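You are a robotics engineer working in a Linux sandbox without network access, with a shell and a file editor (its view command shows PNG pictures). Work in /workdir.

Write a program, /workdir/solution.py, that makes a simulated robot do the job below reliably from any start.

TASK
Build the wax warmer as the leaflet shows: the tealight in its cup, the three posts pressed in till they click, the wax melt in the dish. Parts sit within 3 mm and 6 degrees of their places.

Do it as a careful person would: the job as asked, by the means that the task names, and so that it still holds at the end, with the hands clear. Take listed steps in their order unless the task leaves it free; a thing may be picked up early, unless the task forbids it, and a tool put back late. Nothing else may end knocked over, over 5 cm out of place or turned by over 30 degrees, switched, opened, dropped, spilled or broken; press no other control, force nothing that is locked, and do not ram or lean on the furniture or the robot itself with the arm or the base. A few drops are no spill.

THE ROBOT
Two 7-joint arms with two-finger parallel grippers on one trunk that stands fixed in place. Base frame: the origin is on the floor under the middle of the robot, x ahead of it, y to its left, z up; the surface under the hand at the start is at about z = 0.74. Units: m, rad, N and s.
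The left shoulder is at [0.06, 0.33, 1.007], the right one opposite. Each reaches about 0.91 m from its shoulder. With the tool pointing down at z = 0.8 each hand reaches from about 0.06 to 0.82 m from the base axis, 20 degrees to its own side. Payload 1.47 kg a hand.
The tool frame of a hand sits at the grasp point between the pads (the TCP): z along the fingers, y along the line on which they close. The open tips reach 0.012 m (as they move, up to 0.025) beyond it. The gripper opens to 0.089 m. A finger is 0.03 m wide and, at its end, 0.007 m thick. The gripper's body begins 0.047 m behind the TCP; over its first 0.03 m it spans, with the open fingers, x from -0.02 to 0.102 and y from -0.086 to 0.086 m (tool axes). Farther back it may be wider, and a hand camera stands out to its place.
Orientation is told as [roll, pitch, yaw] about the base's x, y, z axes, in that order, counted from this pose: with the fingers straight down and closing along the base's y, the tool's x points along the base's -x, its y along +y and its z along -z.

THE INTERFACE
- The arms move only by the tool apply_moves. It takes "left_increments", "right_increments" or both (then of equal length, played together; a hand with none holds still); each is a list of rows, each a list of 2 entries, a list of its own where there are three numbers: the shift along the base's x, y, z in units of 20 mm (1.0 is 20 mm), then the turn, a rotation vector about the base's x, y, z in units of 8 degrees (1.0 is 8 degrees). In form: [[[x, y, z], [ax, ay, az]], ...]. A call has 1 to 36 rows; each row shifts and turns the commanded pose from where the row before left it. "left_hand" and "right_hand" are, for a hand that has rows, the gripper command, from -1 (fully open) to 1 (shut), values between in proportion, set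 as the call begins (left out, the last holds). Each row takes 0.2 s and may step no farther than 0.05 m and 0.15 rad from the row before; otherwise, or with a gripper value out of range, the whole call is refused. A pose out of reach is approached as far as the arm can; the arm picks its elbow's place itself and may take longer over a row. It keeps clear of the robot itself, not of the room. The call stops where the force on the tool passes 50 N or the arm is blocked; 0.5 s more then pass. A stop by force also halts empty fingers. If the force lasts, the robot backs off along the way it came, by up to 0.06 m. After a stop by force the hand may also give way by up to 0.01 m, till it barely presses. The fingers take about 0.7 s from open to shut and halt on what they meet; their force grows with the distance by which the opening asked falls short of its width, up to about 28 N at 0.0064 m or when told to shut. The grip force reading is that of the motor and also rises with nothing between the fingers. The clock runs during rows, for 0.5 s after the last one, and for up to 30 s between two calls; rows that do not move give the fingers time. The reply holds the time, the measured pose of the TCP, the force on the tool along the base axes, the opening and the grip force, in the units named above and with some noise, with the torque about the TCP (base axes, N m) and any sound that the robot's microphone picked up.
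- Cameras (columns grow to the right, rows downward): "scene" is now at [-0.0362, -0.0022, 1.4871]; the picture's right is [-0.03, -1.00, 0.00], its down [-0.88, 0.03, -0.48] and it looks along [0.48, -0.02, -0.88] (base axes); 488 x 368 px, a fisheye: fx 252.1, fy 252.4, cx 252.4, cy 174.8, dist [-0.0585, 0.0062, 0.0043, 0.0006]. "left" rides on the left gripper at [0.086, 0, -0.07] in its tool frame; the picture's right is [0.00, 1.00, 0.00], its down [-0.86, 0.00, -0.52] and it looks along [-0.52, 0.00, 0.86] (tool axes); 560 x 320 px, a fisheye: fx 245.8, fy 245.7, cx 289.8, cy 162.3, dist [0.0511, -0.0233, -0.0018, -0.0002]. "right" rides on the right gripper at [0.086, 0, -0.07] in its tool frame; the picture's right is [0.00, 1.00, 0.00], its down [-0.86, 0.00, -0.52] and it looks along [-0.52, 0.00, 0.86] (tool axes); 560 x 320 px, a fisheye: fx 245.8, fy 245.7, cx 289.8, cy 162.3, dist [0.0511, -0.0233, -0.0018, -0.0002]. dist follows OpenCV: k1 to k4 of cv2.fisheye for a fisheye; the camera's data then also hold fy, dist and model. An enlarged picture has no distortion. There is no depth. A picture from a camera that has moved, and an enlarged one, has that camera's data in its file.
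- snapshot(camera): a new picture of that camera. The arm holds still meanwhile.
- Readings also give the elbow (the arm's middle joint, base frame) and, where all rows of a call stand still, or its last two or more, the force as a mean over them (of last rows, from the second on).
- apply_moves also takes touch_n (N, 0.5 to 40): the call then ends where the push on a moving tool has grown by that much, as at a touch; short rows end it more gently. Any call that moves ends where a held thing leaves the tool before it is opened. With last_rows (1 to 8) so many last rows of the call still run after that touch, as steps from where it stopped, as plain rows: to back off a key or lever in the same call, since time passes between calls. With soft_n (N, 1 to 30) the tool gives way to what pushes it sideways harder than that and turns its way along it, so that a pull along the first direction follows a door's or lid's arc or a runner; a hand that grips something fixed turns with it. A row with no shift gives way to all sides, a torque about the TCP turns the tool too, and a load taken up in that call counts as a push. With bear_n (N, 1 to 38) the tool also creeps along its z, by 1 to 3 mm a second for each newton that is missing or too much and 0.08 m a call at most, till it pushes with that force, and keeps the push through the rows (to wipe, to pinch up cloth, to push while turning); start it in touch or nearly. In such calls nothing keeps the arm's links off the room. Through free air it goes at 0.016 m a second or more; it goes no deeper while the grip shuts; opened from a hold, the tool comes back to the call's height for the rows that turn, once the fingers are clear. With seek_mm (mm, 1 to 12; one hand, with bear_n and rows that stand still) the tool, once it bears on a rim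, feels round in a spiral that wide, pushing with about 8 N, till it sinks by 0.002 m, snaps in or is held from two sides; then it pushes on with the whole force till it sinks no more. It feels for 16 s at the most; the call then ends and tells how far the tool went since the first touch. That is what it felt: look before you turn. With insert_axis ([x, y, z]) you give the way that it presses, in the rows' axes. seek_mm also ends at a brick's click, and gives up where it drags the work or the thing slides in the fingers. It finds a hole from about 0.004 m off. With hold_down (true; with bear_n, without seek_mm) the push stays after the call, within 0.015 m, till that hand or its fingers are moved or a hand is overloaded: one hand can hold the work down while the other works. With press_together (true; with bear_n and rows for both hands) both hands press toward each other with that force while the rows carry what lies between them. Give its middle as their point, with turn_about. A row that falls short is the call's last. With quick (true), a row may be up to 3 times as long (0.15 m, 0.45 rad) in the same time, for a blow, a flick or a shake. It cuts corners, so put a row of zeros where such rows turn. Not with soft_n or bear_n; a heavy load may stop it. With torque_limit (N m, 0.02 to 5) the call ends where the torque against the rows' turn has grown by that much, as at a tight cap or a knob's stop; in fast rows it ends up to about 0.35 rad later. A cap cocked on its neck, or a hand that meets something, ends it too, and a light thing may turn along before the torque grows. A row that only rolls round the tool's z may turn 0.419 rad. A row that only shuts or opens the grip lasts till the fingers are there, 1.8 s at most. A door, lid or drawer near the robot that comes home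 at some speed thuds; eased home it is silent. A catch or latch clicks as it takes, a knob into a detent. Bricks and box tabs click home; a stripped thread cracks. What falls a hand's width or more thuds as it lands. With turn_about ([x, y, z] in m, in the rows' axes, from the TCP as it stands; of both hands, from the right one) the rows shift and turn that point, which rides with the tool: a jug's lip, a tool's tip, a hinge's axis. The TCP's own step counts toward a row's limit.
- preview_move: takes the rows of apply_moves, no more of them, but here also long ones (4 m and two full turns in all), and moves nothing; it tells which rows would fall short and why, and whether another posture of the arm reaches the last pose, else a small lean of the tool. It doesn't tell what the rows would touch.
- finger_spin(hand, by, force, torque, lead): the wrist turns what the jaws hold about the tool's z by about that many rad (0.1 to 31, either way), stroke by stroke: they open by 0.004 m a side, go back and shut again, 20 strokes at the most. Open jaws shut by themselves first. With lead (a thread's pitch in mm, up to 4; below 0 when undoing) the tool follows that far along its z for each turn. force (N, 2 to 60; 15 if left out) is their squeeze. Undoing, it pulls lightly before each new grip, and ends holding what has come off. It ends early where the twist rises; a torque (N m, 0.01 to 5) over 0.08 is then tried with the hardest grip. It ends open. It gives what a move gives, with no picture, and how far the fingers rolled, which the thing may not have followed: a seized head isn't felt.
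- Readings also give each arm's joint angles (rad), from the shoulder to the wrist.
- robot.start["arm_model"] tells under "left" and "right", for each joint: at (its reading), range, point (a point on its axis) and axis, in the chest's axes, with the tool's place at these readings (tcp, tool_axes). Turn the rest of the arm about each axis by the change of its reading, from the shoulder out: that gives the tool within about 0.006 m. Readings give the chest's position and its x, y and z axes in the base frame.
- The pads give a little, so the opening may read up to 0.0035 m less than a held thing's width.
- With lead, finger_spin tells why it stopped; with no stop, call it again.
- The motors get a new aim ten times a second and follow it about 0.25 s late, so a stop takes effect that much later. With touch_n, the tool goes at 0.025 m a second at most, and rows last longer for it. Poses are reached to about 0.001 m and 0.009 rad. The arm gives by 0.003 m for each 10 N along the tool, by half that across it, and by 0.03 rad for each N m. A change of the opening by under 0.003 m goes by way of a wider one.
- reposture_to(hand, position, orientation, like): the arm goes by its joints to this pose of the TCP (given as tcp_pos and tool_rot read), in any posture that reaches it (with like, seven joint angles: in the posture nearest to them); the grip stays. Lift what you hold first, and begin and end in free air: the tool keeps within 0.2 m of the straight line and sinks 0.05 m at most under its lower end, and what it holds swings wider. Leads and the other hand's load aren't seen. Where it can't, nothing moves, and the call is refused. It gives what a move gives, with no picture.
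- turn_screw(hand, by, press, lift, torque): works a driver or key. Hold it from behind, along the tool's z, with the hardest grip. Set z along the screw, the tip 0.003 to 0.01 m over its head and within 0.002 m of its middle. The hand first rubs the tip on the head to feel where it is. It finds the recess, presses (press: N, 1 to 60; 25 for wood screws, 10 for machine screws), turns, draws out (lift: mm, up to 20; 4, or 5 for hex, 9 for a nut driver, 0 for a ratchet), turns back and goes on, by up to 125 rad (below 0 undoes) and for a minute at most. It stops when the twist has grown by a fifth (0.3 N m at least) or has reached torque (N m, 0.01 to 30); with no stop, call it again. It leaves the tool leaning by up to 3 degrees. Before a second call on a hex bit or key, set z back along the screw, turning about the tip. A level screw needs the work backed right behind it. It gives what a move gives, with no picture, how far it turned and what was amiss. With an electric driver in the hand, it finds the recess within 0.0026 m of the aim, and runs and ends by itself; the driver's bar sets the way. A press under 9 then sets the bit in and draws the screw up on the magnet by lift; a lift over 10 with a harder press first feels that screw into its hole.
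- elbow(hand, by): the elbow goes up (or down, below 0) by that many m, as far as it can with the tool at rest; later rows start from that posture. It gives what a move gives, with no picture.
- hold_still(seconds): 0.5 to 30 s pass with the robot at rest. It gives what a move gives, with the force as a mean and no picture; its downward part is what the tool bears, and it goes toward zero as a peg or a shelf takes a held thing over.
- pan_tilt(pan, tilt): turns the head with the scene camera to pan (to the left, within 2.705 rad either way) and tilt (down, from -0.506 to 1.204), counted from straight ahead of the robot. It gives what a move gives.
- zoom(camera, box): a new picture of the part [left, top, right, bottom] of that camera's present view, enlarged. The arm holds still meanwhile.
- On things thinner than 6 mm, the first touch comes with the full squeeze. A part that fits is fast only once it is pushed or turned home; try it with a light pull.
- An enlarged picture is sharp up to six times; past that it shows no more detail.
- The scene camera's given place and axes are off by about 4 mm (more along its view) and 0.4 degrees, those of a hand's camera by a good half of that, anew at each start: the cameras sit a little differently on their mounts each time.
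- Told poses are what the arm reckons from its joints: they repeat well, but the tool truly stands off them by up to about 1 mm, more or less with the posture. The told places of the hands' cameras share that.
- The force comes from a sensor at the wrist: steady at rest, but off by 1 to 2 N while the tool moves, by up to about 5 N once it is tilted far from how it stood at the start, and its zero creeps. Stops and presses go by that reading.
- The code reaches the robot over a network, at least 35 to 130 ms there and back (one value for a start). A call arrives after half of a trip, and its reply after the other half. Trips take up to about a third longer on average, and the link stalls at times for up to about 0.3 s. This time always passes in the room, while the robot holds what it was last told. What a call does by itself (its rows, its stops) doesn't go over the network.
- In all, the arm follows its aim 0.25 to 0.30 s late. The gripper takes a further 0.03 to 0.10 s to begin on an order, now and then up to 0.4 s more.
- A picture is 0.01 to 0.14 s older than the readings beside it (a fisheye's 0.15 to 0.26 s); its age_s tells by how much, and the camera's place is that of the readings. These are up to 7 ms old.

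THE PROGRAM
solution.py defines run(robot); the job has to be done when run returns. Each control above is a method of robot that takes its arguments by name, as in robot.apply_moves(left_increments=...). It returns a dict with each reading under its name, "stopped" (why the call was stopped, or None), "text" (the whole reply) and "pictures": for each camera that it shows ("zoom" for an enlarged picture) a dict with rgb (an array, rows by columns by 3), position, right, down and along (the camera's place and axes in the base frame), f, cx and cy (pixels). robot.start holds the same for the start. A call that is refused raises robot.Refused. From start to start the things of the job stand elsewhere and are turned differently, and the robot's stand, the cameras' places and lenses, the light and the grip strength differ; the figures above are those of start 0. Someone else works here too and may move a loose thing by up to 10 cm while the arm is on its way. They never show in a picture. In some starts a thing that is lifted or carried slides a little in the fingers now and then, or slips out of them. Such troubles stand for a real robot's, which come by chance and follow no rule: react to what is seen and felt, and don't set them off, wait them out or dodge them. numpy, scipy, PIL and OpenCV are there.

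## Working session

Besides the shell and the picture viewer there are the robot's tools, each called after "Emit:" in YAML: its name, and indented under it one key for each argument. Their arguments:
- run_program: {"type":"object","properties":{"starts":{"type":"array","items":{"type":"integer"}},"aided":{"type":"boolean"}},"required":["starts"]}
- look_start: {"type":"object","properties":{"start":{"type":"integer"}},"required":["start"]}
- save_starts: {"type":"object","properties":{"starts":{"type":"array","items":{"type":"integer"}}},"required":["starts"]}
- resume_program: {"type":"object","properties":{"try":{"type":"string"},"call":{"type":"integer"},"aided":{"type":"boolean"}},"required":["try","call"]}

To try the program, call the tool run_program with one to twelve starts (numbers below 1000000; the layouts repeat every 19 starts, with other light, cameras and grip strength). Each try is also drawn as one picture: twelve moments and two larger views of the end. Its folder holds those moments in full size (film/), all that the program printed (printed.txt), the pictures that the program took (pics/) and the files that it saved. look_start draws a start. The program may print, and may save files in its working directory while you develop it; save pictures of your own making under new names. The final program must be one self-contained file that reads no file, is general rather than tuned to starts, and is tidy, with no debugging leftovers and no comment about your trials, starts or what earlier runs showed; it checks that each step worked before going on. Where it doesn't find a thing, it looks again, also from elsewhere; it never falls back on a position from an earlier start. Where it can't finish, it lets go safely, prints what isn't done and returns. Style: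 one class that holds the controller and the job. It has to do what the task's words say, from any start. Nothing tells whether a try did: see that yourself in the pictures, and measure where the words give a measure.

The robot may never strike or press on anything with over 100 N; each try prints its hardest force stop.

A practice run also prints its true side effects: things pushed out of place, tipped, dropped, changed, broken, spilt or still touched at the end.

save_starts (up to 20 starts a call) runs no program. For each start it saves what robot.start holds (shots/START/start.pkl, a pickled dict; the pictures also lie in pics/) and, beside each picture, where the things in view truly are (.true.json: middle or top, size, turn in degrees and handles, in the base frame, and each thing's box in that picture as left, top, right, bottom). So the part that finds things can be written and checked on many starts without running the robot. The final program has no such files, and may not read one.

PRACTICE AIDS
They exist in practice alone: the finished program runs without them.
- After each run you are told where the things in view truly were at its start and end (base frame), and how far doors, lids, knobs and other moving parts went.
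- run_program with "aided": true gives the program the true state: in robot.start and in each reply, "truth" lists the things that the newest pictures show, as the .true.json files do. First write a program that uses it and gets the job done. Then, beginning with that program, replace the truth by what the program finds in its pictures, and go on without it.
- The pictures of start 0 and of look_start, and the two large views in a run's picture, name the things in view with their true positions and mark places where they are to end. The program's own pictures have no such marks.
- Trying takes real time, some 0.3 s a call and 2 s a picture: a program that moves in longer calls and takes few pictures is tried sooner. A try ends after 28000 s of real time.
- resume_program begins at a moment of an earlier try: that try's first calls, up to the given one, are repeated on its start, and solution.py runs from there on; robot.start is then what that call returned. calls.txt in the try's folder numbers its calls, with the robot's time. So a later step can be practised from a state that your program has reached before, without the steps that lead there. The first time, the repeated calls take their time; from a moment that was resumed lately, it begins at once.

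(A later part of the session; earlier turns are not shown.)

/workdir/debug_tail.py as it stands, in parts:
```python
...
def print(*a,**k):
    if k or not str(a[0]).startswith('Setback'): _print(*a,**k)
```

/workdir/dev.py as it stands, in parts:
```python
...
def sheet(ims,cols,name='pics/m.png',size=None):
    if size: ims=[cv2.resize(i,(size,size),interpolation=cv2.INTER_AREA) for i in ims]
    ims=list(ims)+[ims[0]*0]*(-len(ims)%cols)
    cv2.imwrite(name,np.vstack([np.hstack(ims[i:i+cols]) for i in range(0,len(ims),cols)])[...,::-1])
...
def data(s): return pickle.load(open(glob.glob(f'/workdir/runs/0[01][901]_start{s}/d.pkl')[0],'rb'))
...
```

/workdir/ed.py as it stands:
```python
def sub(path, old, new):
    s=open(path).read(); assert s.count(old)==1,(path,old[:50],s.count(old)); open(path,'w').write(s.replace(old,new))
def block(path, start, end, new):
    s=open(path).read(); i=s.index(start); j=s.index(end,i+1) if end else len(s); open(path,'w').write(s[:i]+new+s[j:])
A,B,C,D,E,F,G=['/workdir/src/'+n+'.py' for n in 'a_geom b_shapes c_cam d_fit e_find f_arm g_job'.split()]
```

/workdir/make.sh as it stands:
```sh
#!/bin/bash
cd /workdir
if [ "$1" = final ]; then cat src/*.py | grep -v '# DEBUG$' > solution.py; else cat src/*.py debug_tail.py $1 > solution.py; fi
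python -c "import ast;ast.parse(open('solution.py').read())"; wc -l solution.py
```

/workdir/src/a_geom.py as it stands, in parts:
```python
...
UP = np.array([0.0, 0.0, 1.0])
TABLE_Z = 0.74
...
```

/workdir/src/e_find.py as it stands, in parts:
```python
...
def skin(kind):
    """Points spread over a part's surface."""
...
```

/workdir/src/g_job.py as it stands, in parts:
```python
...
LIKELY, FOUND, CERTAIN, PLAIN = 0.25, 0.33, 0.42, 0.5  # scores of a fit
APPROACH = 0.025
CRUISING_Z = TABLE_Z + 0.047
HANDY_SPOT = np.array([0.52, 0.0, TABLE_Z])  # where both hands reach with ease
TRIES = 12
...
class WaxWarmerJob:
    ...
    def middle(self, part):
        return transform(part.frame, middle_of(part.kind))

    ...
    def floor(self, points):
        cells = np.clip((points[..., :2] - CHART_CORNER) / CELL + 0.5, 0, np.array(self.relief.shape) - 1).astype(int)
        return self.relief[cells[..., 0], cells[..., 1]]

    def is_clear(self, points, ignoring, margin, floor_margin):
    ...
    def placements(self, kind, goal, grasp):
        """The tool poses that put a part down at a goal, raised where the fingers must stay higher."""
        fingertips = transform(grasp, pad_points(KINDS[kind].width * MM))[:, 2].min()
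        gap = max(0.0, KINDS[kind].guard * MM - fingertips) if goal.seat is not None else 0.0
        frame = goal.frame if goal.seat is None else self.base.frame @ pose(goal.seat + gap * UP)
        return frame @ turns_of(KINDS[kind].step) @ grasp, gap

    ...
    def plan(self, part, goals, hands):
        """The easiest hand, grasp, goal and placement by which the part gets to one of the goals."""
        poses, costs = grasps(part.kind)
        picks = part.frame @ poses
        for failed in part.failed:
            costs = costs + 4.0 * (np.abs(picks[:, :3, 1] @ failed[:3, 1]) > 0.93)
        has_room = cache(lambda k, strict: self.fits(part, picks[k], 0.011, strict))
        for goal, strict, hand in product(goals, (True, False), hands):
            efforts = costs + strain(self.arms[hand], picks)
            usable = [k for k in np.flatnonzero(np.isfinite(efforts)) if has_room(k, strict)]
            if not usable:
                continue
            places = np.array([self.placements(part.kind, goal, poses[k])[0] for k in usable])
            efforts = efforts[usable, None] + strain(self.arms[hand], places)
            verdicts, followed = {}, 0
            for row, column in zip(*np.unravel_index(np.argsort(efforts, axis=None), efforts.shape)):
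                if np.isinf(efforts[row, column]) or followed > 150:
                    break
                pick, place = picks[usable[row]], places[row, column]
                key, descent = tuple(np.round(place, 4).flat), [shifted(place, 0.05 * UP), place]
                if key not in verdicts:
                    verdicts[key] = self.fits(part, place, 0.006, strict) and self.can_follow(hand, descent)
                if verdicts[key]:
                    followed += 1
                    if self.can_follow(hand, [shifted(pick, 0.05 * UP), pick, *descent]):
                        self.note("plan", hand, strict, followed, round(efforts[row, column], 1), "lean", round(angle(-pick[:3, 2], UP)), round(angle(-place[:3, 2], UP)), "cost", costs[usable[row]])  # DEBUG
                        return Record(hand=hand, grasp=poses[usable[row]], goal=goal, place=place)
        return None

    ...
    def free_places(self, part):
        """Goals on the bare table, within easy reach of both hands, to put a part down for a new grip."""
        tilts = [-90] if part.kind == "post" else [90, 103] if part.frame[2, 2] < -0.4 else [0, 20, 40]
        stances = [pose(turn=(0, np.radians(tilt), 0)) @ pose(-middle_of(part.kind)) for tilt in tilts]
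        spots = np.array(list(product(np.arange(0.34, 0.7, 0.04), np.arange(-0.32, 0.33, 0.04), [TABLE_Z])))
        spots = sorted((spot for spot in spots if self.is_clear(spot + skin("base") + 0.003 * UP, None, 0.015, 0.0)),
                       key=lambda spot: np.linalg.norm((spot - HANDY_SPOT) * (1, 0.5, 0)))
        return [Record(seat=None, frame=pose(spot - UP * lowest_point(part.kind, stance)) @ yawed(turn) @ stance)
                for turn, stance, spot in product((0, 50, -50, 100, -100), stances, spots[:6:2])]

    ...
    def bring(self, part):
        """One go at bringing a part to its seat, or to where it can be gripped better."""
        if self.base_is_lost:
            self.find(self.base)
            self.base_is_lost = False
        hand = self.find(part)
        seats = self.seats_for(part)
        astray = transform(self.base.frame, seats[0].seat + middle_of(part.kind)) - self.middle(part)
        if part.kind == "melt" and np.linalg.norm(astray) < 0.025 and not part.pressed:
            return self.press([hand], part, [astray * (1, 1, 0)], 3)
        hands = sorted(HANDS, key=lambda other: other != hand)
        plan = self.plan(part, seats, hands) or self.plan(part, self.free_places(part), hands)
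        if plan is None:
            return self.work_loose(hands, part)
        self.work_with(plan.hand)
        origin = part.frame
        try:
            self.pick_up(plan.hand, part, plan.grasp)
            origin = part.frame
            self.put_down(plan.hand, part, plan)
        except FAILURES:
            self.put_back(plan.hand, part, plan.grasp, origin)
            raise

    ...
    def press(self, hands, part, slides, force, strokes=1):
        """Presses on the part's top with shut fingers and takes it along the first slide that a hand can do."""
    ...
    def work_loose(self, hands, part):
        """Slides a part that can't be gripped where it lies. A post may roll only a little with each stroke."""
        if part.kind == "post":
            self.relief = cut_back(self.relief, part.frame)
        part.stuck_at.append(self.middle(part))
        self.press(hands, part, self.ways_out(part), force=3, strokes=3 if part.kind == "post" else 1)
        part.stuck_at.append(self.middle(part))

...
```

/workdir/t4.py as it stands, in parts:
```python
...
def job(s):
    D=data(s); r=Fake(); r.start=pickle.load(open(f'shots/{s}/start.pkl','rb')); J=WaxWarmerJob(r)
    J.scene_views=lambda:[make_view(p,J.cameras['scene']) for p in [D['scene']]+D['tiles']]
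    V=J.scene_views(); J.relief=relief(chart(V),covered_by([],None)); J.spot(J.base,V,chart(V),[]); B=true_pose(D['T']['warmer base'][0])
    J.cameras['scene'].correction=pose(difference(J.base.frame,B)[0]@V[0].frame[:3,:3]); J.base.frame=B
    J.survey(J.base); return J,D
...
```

```bash
cd /workdir && (python t4.py 0 1 2 3 4 5 6 7 8 9 > o1 & python t4.py 10 11 12 13 14 15 16 17 18 > o2; wait; cat o1 o2)
```

```text
0 0.57 6|cu 0.54 -2,-1,1 t2|te 0.56 1,0,0 t1|po 0.57 2,2,-0 t1|po 0.58 1,3,-0 t1|po 0.59 2,2,-0 t0|ri 0.67 -2,1,0 t0|di 0.60 1,-1,0 t0|me 0.78 0,-2,0 t0 21s
1 0.64 9|cu 0.59 -4,-1,2 t5|te 0.66 1,-2,-0 t1|po 0.63 5,2,-0 t1|po 0.64 5,3,-0 t1|po 0.62 4,1,-0 t0|ri 0.67 2,1,0 t0|di 0.59 -3,-0,0 t1|me 0.81 -1,-1,0 t1 10s
2 0.61 3|cu 0.55 -4,-0,2 t5|te 0.67 -2,-0,0 t2|po 0.63 3,1,-0 t1|po 0.61 2,1,-0 t1|po 0.61 2,1,-0 t1|ri 0.71 1,1,0 t0|di 0.60 -2,-2,1 t2|me 0.74 -0,-0,-2 t-4 9s
3 0.61 5|cu 0.59 -4,-0,1 t2|te 0.60 -1,-2,1 t2|po 0.60 2,3,-0 t1|po 0.59 2,3,-0 t0|po 0.63 3,5,-0 t0|ri 0.65 -1,2,1 t-0|di 0.62 -0,-4,1 t2|me 0.83 1,-4,0 t1 10s
4 0.64 11|cu 0.62 -7,3,5 t-9|te 0.58 -0,1,1 t4|po 0.59 2,0,-0 t0|po 0.61 2,-0,-0 t0|po 0.62 2,-0,-0 t1|ri 0.71 -5,0,5 t-0|di 0.64 -1,1,-0 t-0|me 0.79 -1,1,0 t2 16s
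5 0.63 5|cu 0.61 -8,5,6 t-8|te 0.68 -3,1,1 t3|po 0.65 1,-2,-0 t1|po 0.62 1,-3,-0 t1|po 0.63 0,-2,-0 t1|ri 0.71 8,1,-9 t1|di 0.63 -4,2,0 t1|me 0.74 -1,-1,0 t2 8s
6 0.64 7|cu 0.64 -4,-1,3 t6|te 0.69 -2,-2,-0 t1|po 0.63 4,1,-0 t1|po 0.64 5,2,-0 t0|po 0.62 3,0,-0 t0|ri 0.68 3,2,0 t1|di 0.63 -2,-0,0 t-0|me 0.79 -3,1,0 t1 8s
7 0.59 8|cu 0.58 -2,1,3 t6|te 0.73 2,0,0 t2|po 0.58 0,0,-0 t0|po 0.60 -0,-0,-0 t2|po 0.58 -1,-0,-0 t1|ri 0.64 0,0,1 t1|di 0.58 1,1,0 t0|me 0.78 1,-0,0 t1 19s
8 0.57 10|cu 0.57 0,3,3 t8|te 0.67 5,1,0 t1|po 0.58 -2,1,-0 t2|po 0.59 -3,0,-0 t1|po 0.58 -2,1,-0 t1|ri 0.63 -1,0,1 t-1|di 0.63 13,-3,-8 t2|me 0.74 1,2,0 t1 20s
9 0.59 7|cu 0.54 -0,-1,0 t2|te 0.56 -0,-0,-0 t1|po 0.60 1,2,-0 t1|po 0.60 1,3,-0 t0|po 0.59 1,2,-0 t1|ri 0.69 -2,1,-1 t0|di 0.59 -2,-1,0 t1|me 0.75 -2,-1,0 t1 19s
10 0.58 14|cu 0.49 -3,0,2 t3|te 0.70 -0,-0,0 t0|po 0.58 0,1,-0 t1|po 0.58 -0,1,-0 t2|po 0.58 1,1,-0 t1|ri 0.60 -2,0,1 t1|di 0.65 1,-1,1 t2|me 0.78 0,-1,0 t1 20s
11 0.63 3|cu 0.56 -2,1,2 t4|te 0.67 0,0,0 t2|po 0.65 -0,1,-0 t1|po 0.61 0,0,-0 t1|po 0.63 -0,1,-0 t1|ri 0.74 -0,-1,0 t1|di 0.64 1,0,0 t0|me 0.78 2,0,0 t2 9s
12 0.60 15|cu 0.52 -0,-1,-2 t-8|te 0.59 -0,-1,1 t2|po 0.60 1,1,-0 t1|po 0.57 1,1,-0 t1|po 0.59 1,2,-0 t1|ri 0.69 -2,-0,0 t0|di 0.60 -1,-1,1 t2|me 0.78 -6,1,6 t30 16s
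13 0.59 9|cu 0.58 0,5,3 t6|te 0.67 -1,4,1 t2|po 0.63 1,-3,-0 t1|po 0.61 0,-2,-0 t1|po 0.62 1,-3,-0 t3|ri 0.72 4,-0,1 t1|di 0.59 -2,2,0 t1|me 0.70 -5,5,11 t14 9s
14 0.60 7|cu 0.64 -0,-2,2 t5|te 0.71 1,-2,0 t0|po 0.61 2,3,-0 t1|po 0.62 1,3,-0 t0|po 0.63 2,2,-0 t1|ri 0.73 -1,1,1 t-0|di 0.61 -1,-3,0 t1|me 0.81 2,-1,0 t1 8s
15 0.60 6|cu 0.57 -2,2,2 t5|te 0.60 -1,-0,1 t5|po 0.61 -0,0,-0 t1|po 0.61 -0,-0,-0 t1|po 0.62 -0,-0,-0 t1|ri 0.69 0,-0,0 t0|di 0.63 -1,2,1 t2|me 0.82 0,1,0 t0 11s
16 0.64 7|cu 0.61 -2,1,3 t6|te 0.58 -3,-0,1 t3|po 0.61 -1,3,-0 t0|po 0.62 -2,3,-0 t1|po 0.61 -0,2,-0 t0|ri 0.72 -3,1,-1 t-1|di 0.65 1,-1,1 t2|me 0.80 -2,-0,0 t1 16s
17 0.64 6|cu 0.60 0,1,3 t6|te 0.59 1,1,1 t4|po 0.63 -1,1,-0 t1|po 0.62 -0,1,-0 t1|po 0.63 -1,1,-0 t1|ri 0.68 2,1,0 t0|di 0.64 5,-0,0 t1|me 0.78 2,1,0 t1 11s
18 0.63 6|cup MISS|te 0.70 -0,-2,0 t2|po 0.61 1,2,-0 t0|po 0.61 -0,3,-0 t2|po 0.60 2,3,-0 t2|ri 0.71 -2,-0,0 t0|di 0.62 -2,-2,1 t2|me 0.82 -0,-2,0 t1 32s
```

```bash
cd /workdir && cat dev.py | head -30; cat runs/036_start208/printed.txt | head; python - <<'EOF'
from dev import *
D=data(18); print({k:[ (np.round(t['centre'],3),t.get('tilt')) for t in v] for k,v in D['T'].items() if 'cup' in k})
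sheet([np.array(p['rgb']) for p in D['tiles']],3)
EOF
```

```text
import pickle,sys,glob,time,json
for f in sorted(glob.glob('/workdir/src/[a-g]_*.py')): exec(compile(open(f).read(),f,'exec'))
np.set_printoptions(precision=4,suppress=True,linewidth=200)
def draw(view,items,scale=1,gamma=1):
    im=(255*(np.clip(view.rgb,0,255)/255)**gamma).astype(np.uint8)
    im=cv2.resize(im,None,fx=scale,fy=scale,interpolation=cv2.INTER_CUBIC)
    for k,(sh,fr) in enumerate(items):
        _,px,n=seen_edges(sh,fr,view)
        for p in px: cv2.circle(im,tuple(int(a) for a in np.round(((p+0.5)*scale-0.5)*16)),16,[(0,255,0),(0,0,255),(255,0,0)][k%3],-1,cv2.LINE_AA,4)
    return im
def sheet(ims,cols,name='pics/m.png',size=None):
    if size: ims=[cv2.resize(i,(size,size),interpolation=cv2.INTER_AREA) for i in ims]
    ims=list(ims)+[ims[0]*0]*(-len(ims)%cols)
    cv2.imwrite(name,np.vstack([np.hstack(ims[i:i+cols]) for i in range(0,len(ims),cols)])[...,::-1])
NAMES={'warmer base':'base','amber candle cup':'cup','white tealight':'tealight','three-armed ring':'ring','melt dish':'dish','flower wax melt':'melt','brass post':'post'}
def true_pose(t):
    k=NAMES[t['name']]; F=pose(t['centre'])@yawed(t['yaw']+(90 if k in('base','ring') else 0))
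    return F@pose((-0.011 if k=='ring' else 0,0,-t['size'][2]/2))
def data(s): return pickle.load(open(glob.glob(f'/workdir/runs/0[01][901]_start{s}/d.pkl')[0],'rb'))
def unpack(v):
    v=Record(**v); v.rgb=np.float32(cv2.imdecode(v.rgb,1)); v.screens=[]; return v
def kept(f):
    d=pickle.load(open(f,'rb')); J=WaxWarmerJob.__new__(WaxWarmerJob); J.readings=d['readings']; J.holders=[]; J.bias=d['bias']
    J.base,*J.parts=[Record(kind=k,frame=fr,seat=s) for k,fr,s in d['parts']]
    part=next(p for p in J.parts if p.seat is None); return d,J,part
def truth_err(J,kind,f):
    c=transform(f,middle_of(kind)); T=[t for t in J.readings['truth'] if NAMES.get(t['name'])==kind]
    if not T: return None
    t=min(T,key=lambda t:np.linalg.norm(c-t['centre']))
    if kind=='ring': c=min((transform(f@yawed(y),(0.011,0,0.005)) for y in(0,120,240)),key=lambda p:np.linalg.norm(p-t['centre']))
Setback: the melt has moved
The wax warmer is built.
{'amber candle cup': [(array([ 0.566, -0.202,  0.755]), 21)]}
```

View /workdir/pics/m.png

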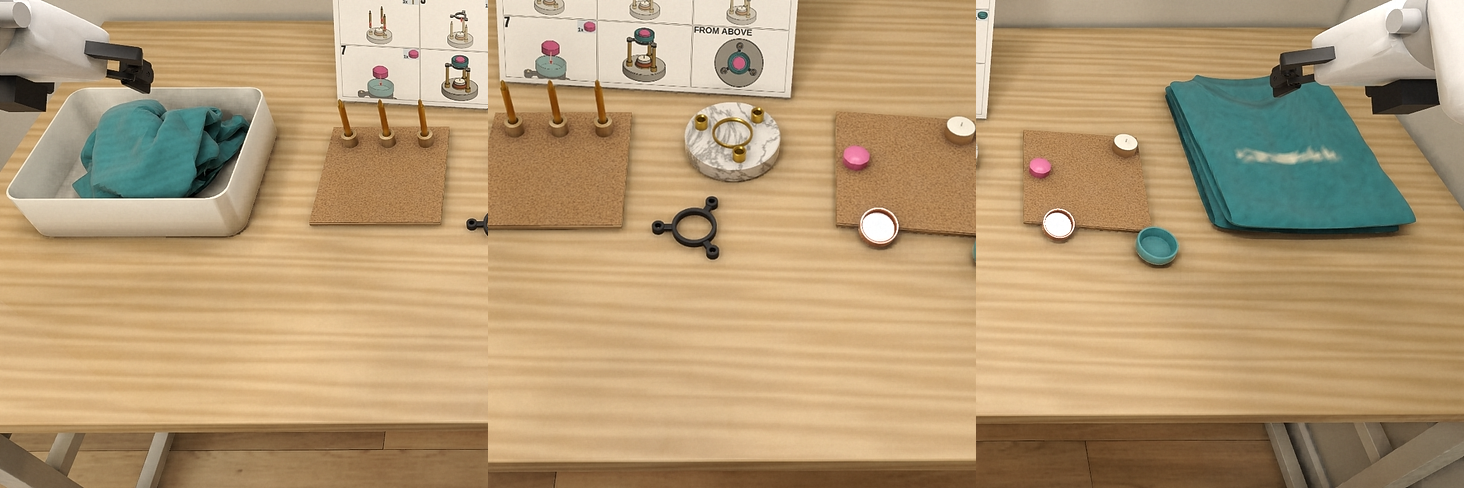

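```bash
cd /workdir && python - <<'EOF'
from ed import *
sub(G,'''APPROACH = 0.025
''','''APPROACH = 0.025
WIDEST_GAP = 0.01  # under a part that is let go inside the rim of its seat
''')
sub(G,'''            usable = [k for k in np.flatnonzero(np.isfinite(efforts)) if has_room(k, strict)]
''','''            usable = [k for k in np.flatnonzero(np.isfinite(efforts))
                      if has_room(k, strict) and self.placements(part.kind, goal, poses[k])[1] < WIDEST_GAP]
''')
sub(G,'''        spots = sorted((spot for spot in spots if self.is_clear(spot + skin("base") + 0.003 * UP, None, 0.015, 0.0)),
                       key=lambda spot: np.linalg.norm((spot - HANDY_SPOT) * (1, 0.5, 0)))
''','''        spots = [spot for spot in spots if self.floor(spot + 2.2 * skin("base")).max() < TABLE_Z + 0.05
                 and self.is_clear(spot + skin("base") + 0.003 * UP, None, 0.015, 0.0)]
        spots.sort(key=lambda spot: np.linalg.norm((spot - HANDY_SPOT) * (1, 0.6, 0)))
''')
sub(G,'''"""Goals on the bare table, within easy reach of both hands, to put a part down for a new grip."""''','''"""Goals on the bare table, in easy reach and far from tall things, to put a part down for a new grip."""''')
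sub(G,'''        if plan is None:
            return self.work_loose(hands, part)''','''        if plan is None or len(part.failed) >= 3:
            return self.work_loose(hands, part)''')
sub(G,'''        part.stuck_at.append(self.middle(part))
        self.press(hands''','''        part.failed = []
        part.stuck_at.append(self.middle(part))
        self.press(hands''')
EOF
cat > t32.py <<'EOF'
from t4 import *
for s in map(int,sys.argv[1:]):
    J,D=job(s); p=J.parts[2]
    print(s,[np.round(g.frame[:2,3]+g.frame[:2,2]*0.0455,2).tolist() for g in J.free_places(p)[:3]],flush=True)
EOF
(python t32.py 0 1 2 3 4 5 6 7 8 9 > o1 & python t32.py 10 11 12 13 14 15 16 17 18 > o2; wait; cat o1 o2); cat t20.py; cat h_drop.py
```

```text
0 [[0.5, -0.2], [0.42, -0.16], [0.38, -0.04]]
1 [[0.46, 0.08], [0.42, 0.04], [0.42, 0.08]]
2 [[0.46, -0.04], [0.42, -0.08], [0.42, 0.16]]
3 [[0.46, 0.04], [0.42, 0.08], [0.38, -0.0]]
4 [[0.5, 0.08], [0.46, -0.04], [0.46, 0.08]]
5 [[0.38, -0.12], [0.38, -0.16], [0.34, -0.08]]
6 [[0.46, 0.04], [0.42, 0.04], [0.42, 0.08]]
7 [[0.34, 0.04], [0.42, -0.28], [0.34, -0.16]]
8 [[0.62, -0.0], [0.46, -0.16], [0.42, -0.16]]
9 [[0.5, -0.04], [0.42, -0.0], [0.42, -0.08]]
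10 [[0.5, 0.08], [0.5, 0.12], [0.46, 0.12]]
11 [[0.46, 0.08], [0.42, 0.12], [0.38, 0.04]]
12 [[0.38, 0.08], [0.38, 0.16], [0.38, 0.2]]
13 [[0.42, -0.04], [0.38, -0.04], [0.38, -0.12]]
14 [[0.34, -0.0], [0.38, -0.24], [0.34, -0.2]]
15 [[0.42, 0.12], [0.38, -0.04], [0.38, -0.08]]
16 [[0.5, 0.04], [0.46, 0.04], [0.46, -0.12]]
17 [[0.38, 0.12], [0.42, -0.24], [0.34, 0.04]]
18 [[0.5, -0.08], [0.5, -0.12], [0.46, -0.08]]
from t7 import *
class Done(Exception): pass
def fake(J):
    def travel(hand,goal,opening): J.last=(hand,goal)
    J.travel=travel; J.move=lambda *a,**k: True; J.lower=lambda *a,**k: 0; J.work_with=lambda h: None
def rolled(J,part):
    while True:
        c=J.base.frame[:3,3]+(J.holders[1][:3,3]-J.base.frame[:3,3])*rng.uniform(0,1)+rng.normal(0,0.05,3)
        fr=pose(c)@yawed(rng.uniform(0,360))@next(attitudes('post',[90])); fl=J.floor(transform(fr,skin('post')))
        if fl.max()>0.752 or np.ptp(fl)>0.001: continue
        fr=shifted(fr,UP*(fl.max()-lowest_point('post',fr)))
        free=lambda f: J.is_clear(transform(f,skin('post'))+MM*UP,part,0,0)
        if not free(fr): continue
        d=np.cross(fr[:3,2],UP)*rng.choice([-1,1])*0.002
        for _ in range(int(rng.uniform(0,0.16)/0.002)):
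            if not free(shifted(fr,d)): break
            fr=shifted(fr,d); fr=shifted(fr,UP*(J.floor(transform(fr,skin('post'))).max()-lowest_point('post',fr)))
        return fr
if __name__=='__main__':
  N=int(os.environ.get('N',10)); tot=bad=0
  for s in map(int,sys.argv[2:]):
    rng=np.random.default_rng(int(sys.argv[1])*100+s)
    J=world(s); fake(J); out=[]; t=time.time(); idx=2+s%3
    for p in J.parts[:idx]: p.seat=J.seats_for(p)[0].seat
    J.note_pose(J.base,J.base.frame); part=J.parts[idx]; J.base_is_lost=False
    J.find=lambda p: min(HANDS,key=lambda h:np.sum(np.linalg.norm([J.middle(p),J.middle(J.base)]-J.arms[h].points[0],axis=1)**6))
    J.pick_up=lambda *a: None
    def put(hand,part,plan):
        if plan.goal.seat is not None: raise Done
        part.frame=plan.goal.frame; J.last=None
    J.put_down=put
    for fr in [rolled(J,part) for _ in range(N)]:
        part.frame=fr; part.stuck_at=[]; res=''; ok=False
        for k in range(6):
            try: J.bring(part); res+='d' if J.last else 'r'
            except Done: res+='S'; ok=True; break
            except Setback as e: res+='X'; break
            if res[-1]=='r': ok=True; break
        if not ok: res+=str(np.round(transform(fr,middle_of('post'))[:2],3))+str(np.round(fr[:2,2],2))
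        tot+=1; bad+=not ok; out.append(res)
    print(s,*out,f'{time.time()-t:.0f}s',flush=True)
  print('stuck',bad,'of',tot)
import os,re as _re
_rng=np.random.default_rng()
PLAN=dict(post=(0.3,1.0))
STOP='ring'
_DROPPED=set()
_carry=WaxWarmerJob.carry; _move=WaxWarmerJob.move
def _carry2(self,hand,part,grasp,place):
    self._drop=part if id(part) not in _DROPPED and part.kind in PLAN else None
    try: _carry(self,hand,part,grasp,place)
    finally: self._drop=None
def _move2(self,hand,path,step=0.04,opening=None,touch=None):
    part=getattr(self,'_drop',None)
    if part is None or len(path)<3: return _move(self,hand,path,step,opening,touch)
    _DROPPED.add(id(part)); self._drop=None; SHARE=PLAN[part.kind]
    P=[self.aim[hand],*steps_along([self.aim[hand]]+[shifted(g,-self.bias[hand]) for g in path],step)]
    n=int(np.clip(len(P)-_rng.integers(1,5) if SHARE is None else _rng.uniform(*SHARE)*len(P),1,len(P)-1))
    _move(self,hand,[shifted(g,self.bias[hand]) for g in P[:n]],step+0.001)
    _move(self,hand,[shifted(g,self.bias[hand]) for g in P[n:n+3]],step+0.001,opening=self.opening(hand)+0.008)
    self.call('snapshot',camera='scene'); self.call('snapshot',camera=hand)
    b=self.base.frame[:3,3]
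    self.note('DROP',part.kind,n,len(P),[(np.round((t['centre']-b)*1000),t['tilt']) for t in self.readings.get('truth',[]) if _NAMES.get(t['name'])==part.kind and (part.kind!='post' or t['tilt']>2)])
    raise Setback('drop')
WaxWarmerJob.carry=_carry2; WaxWarmerJob.move=_move2
TRIES=7
class _Cap(BaseException): pass
_inst=WaxWarmerJob.install; _call3=WaxWarmerJob.call; _LIM=[1e9]
def _c3(self,control,**k):
    if _N[1]>_LIM[0]: _LIM[0]=1e9; raise _Cap
    return _call3(self,control,**k)
def _inst2(self,part):
    if part.kind==STOP: self.note('HARNESS OK'); return False
    _LIM[0]=_N[1]+170
    try: return _inst(self,part)
    except _Cap: self.note('CAPPED'); return False
    finally: _LIM[0]=1e9
WaxWarmerJob.install=_inst2; WaxWarmerJob.call=_c3
```

```bash
cd /workdir && sed -i "s/^PLAN=.*/PLAN=dict(cup=(0.1,1.0),tealight=(0.1,1.0),ring=(0.1,1.0),dish=(0.1,1.0),melt=(0.1,1.0))/; s/^STOP=.*/STOP=None/" h_drop.py && ./make.sh h_drop.py && cat brief.sh
```

```text
1756 solution.py
#!/bin/bash
for d in "$@"; do echo "== $d $(tail -1 $d/log.txt | cut -d' ' -f1,2)"; python - $d <<'P'
import sys,re
for l in open(sys.argv[1]+'/log.txt'):
    w=l.split()
    if len(w)<3 or not re.match(r'c\d+',w[1]): print(l.rstrip()[:170]); continue
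    m=re.search(r'err \[(.*?)\] tilt (\S+) (\S+)',l); bad=False
    if m and w[2] not in('spot','side'): e=[abs(float(x)) for x in m[1].split()]; bad=max(e)>2.6 or abs(float(m[2])-float(m[3]))>3
    if m and w[2]=='spot': bad=max(abs(float(x)) for x in m[1].split())>15
    if w[2]=='spot' and float(w[4])<0.45: bad=True
    y=re.search(r'yaw (\S+)',l)
    if y and w[2] not in('spot','side') and abs(float(y[1]))>6: bad=True
    if w[2]=='down': bad=abs(float(w[7]))>2
    if w[2]=='plan': bad=w[4]=='False' or float(w[6])>5
    if w[2]=='heard': bad='snap' not in l
    if w[2] in('base','check','seated') and float(w[3])<0.42: bad=True
    if w[2]=='calibrate': bad=float(w[4])<0.8
    if w[2]=='held':
        s=re.search(r'\[(.*?)\]',l); bad|=max(abs(float(x)) for x in s[1].split())>2.5
    if bad or w[2] not in('spot','down','plan','heard','base','check','seated','calibrate','inspect','held','grip','side','sidebase'): print(re.sub(' +',' ',l.strip())[:170])
P
done
```

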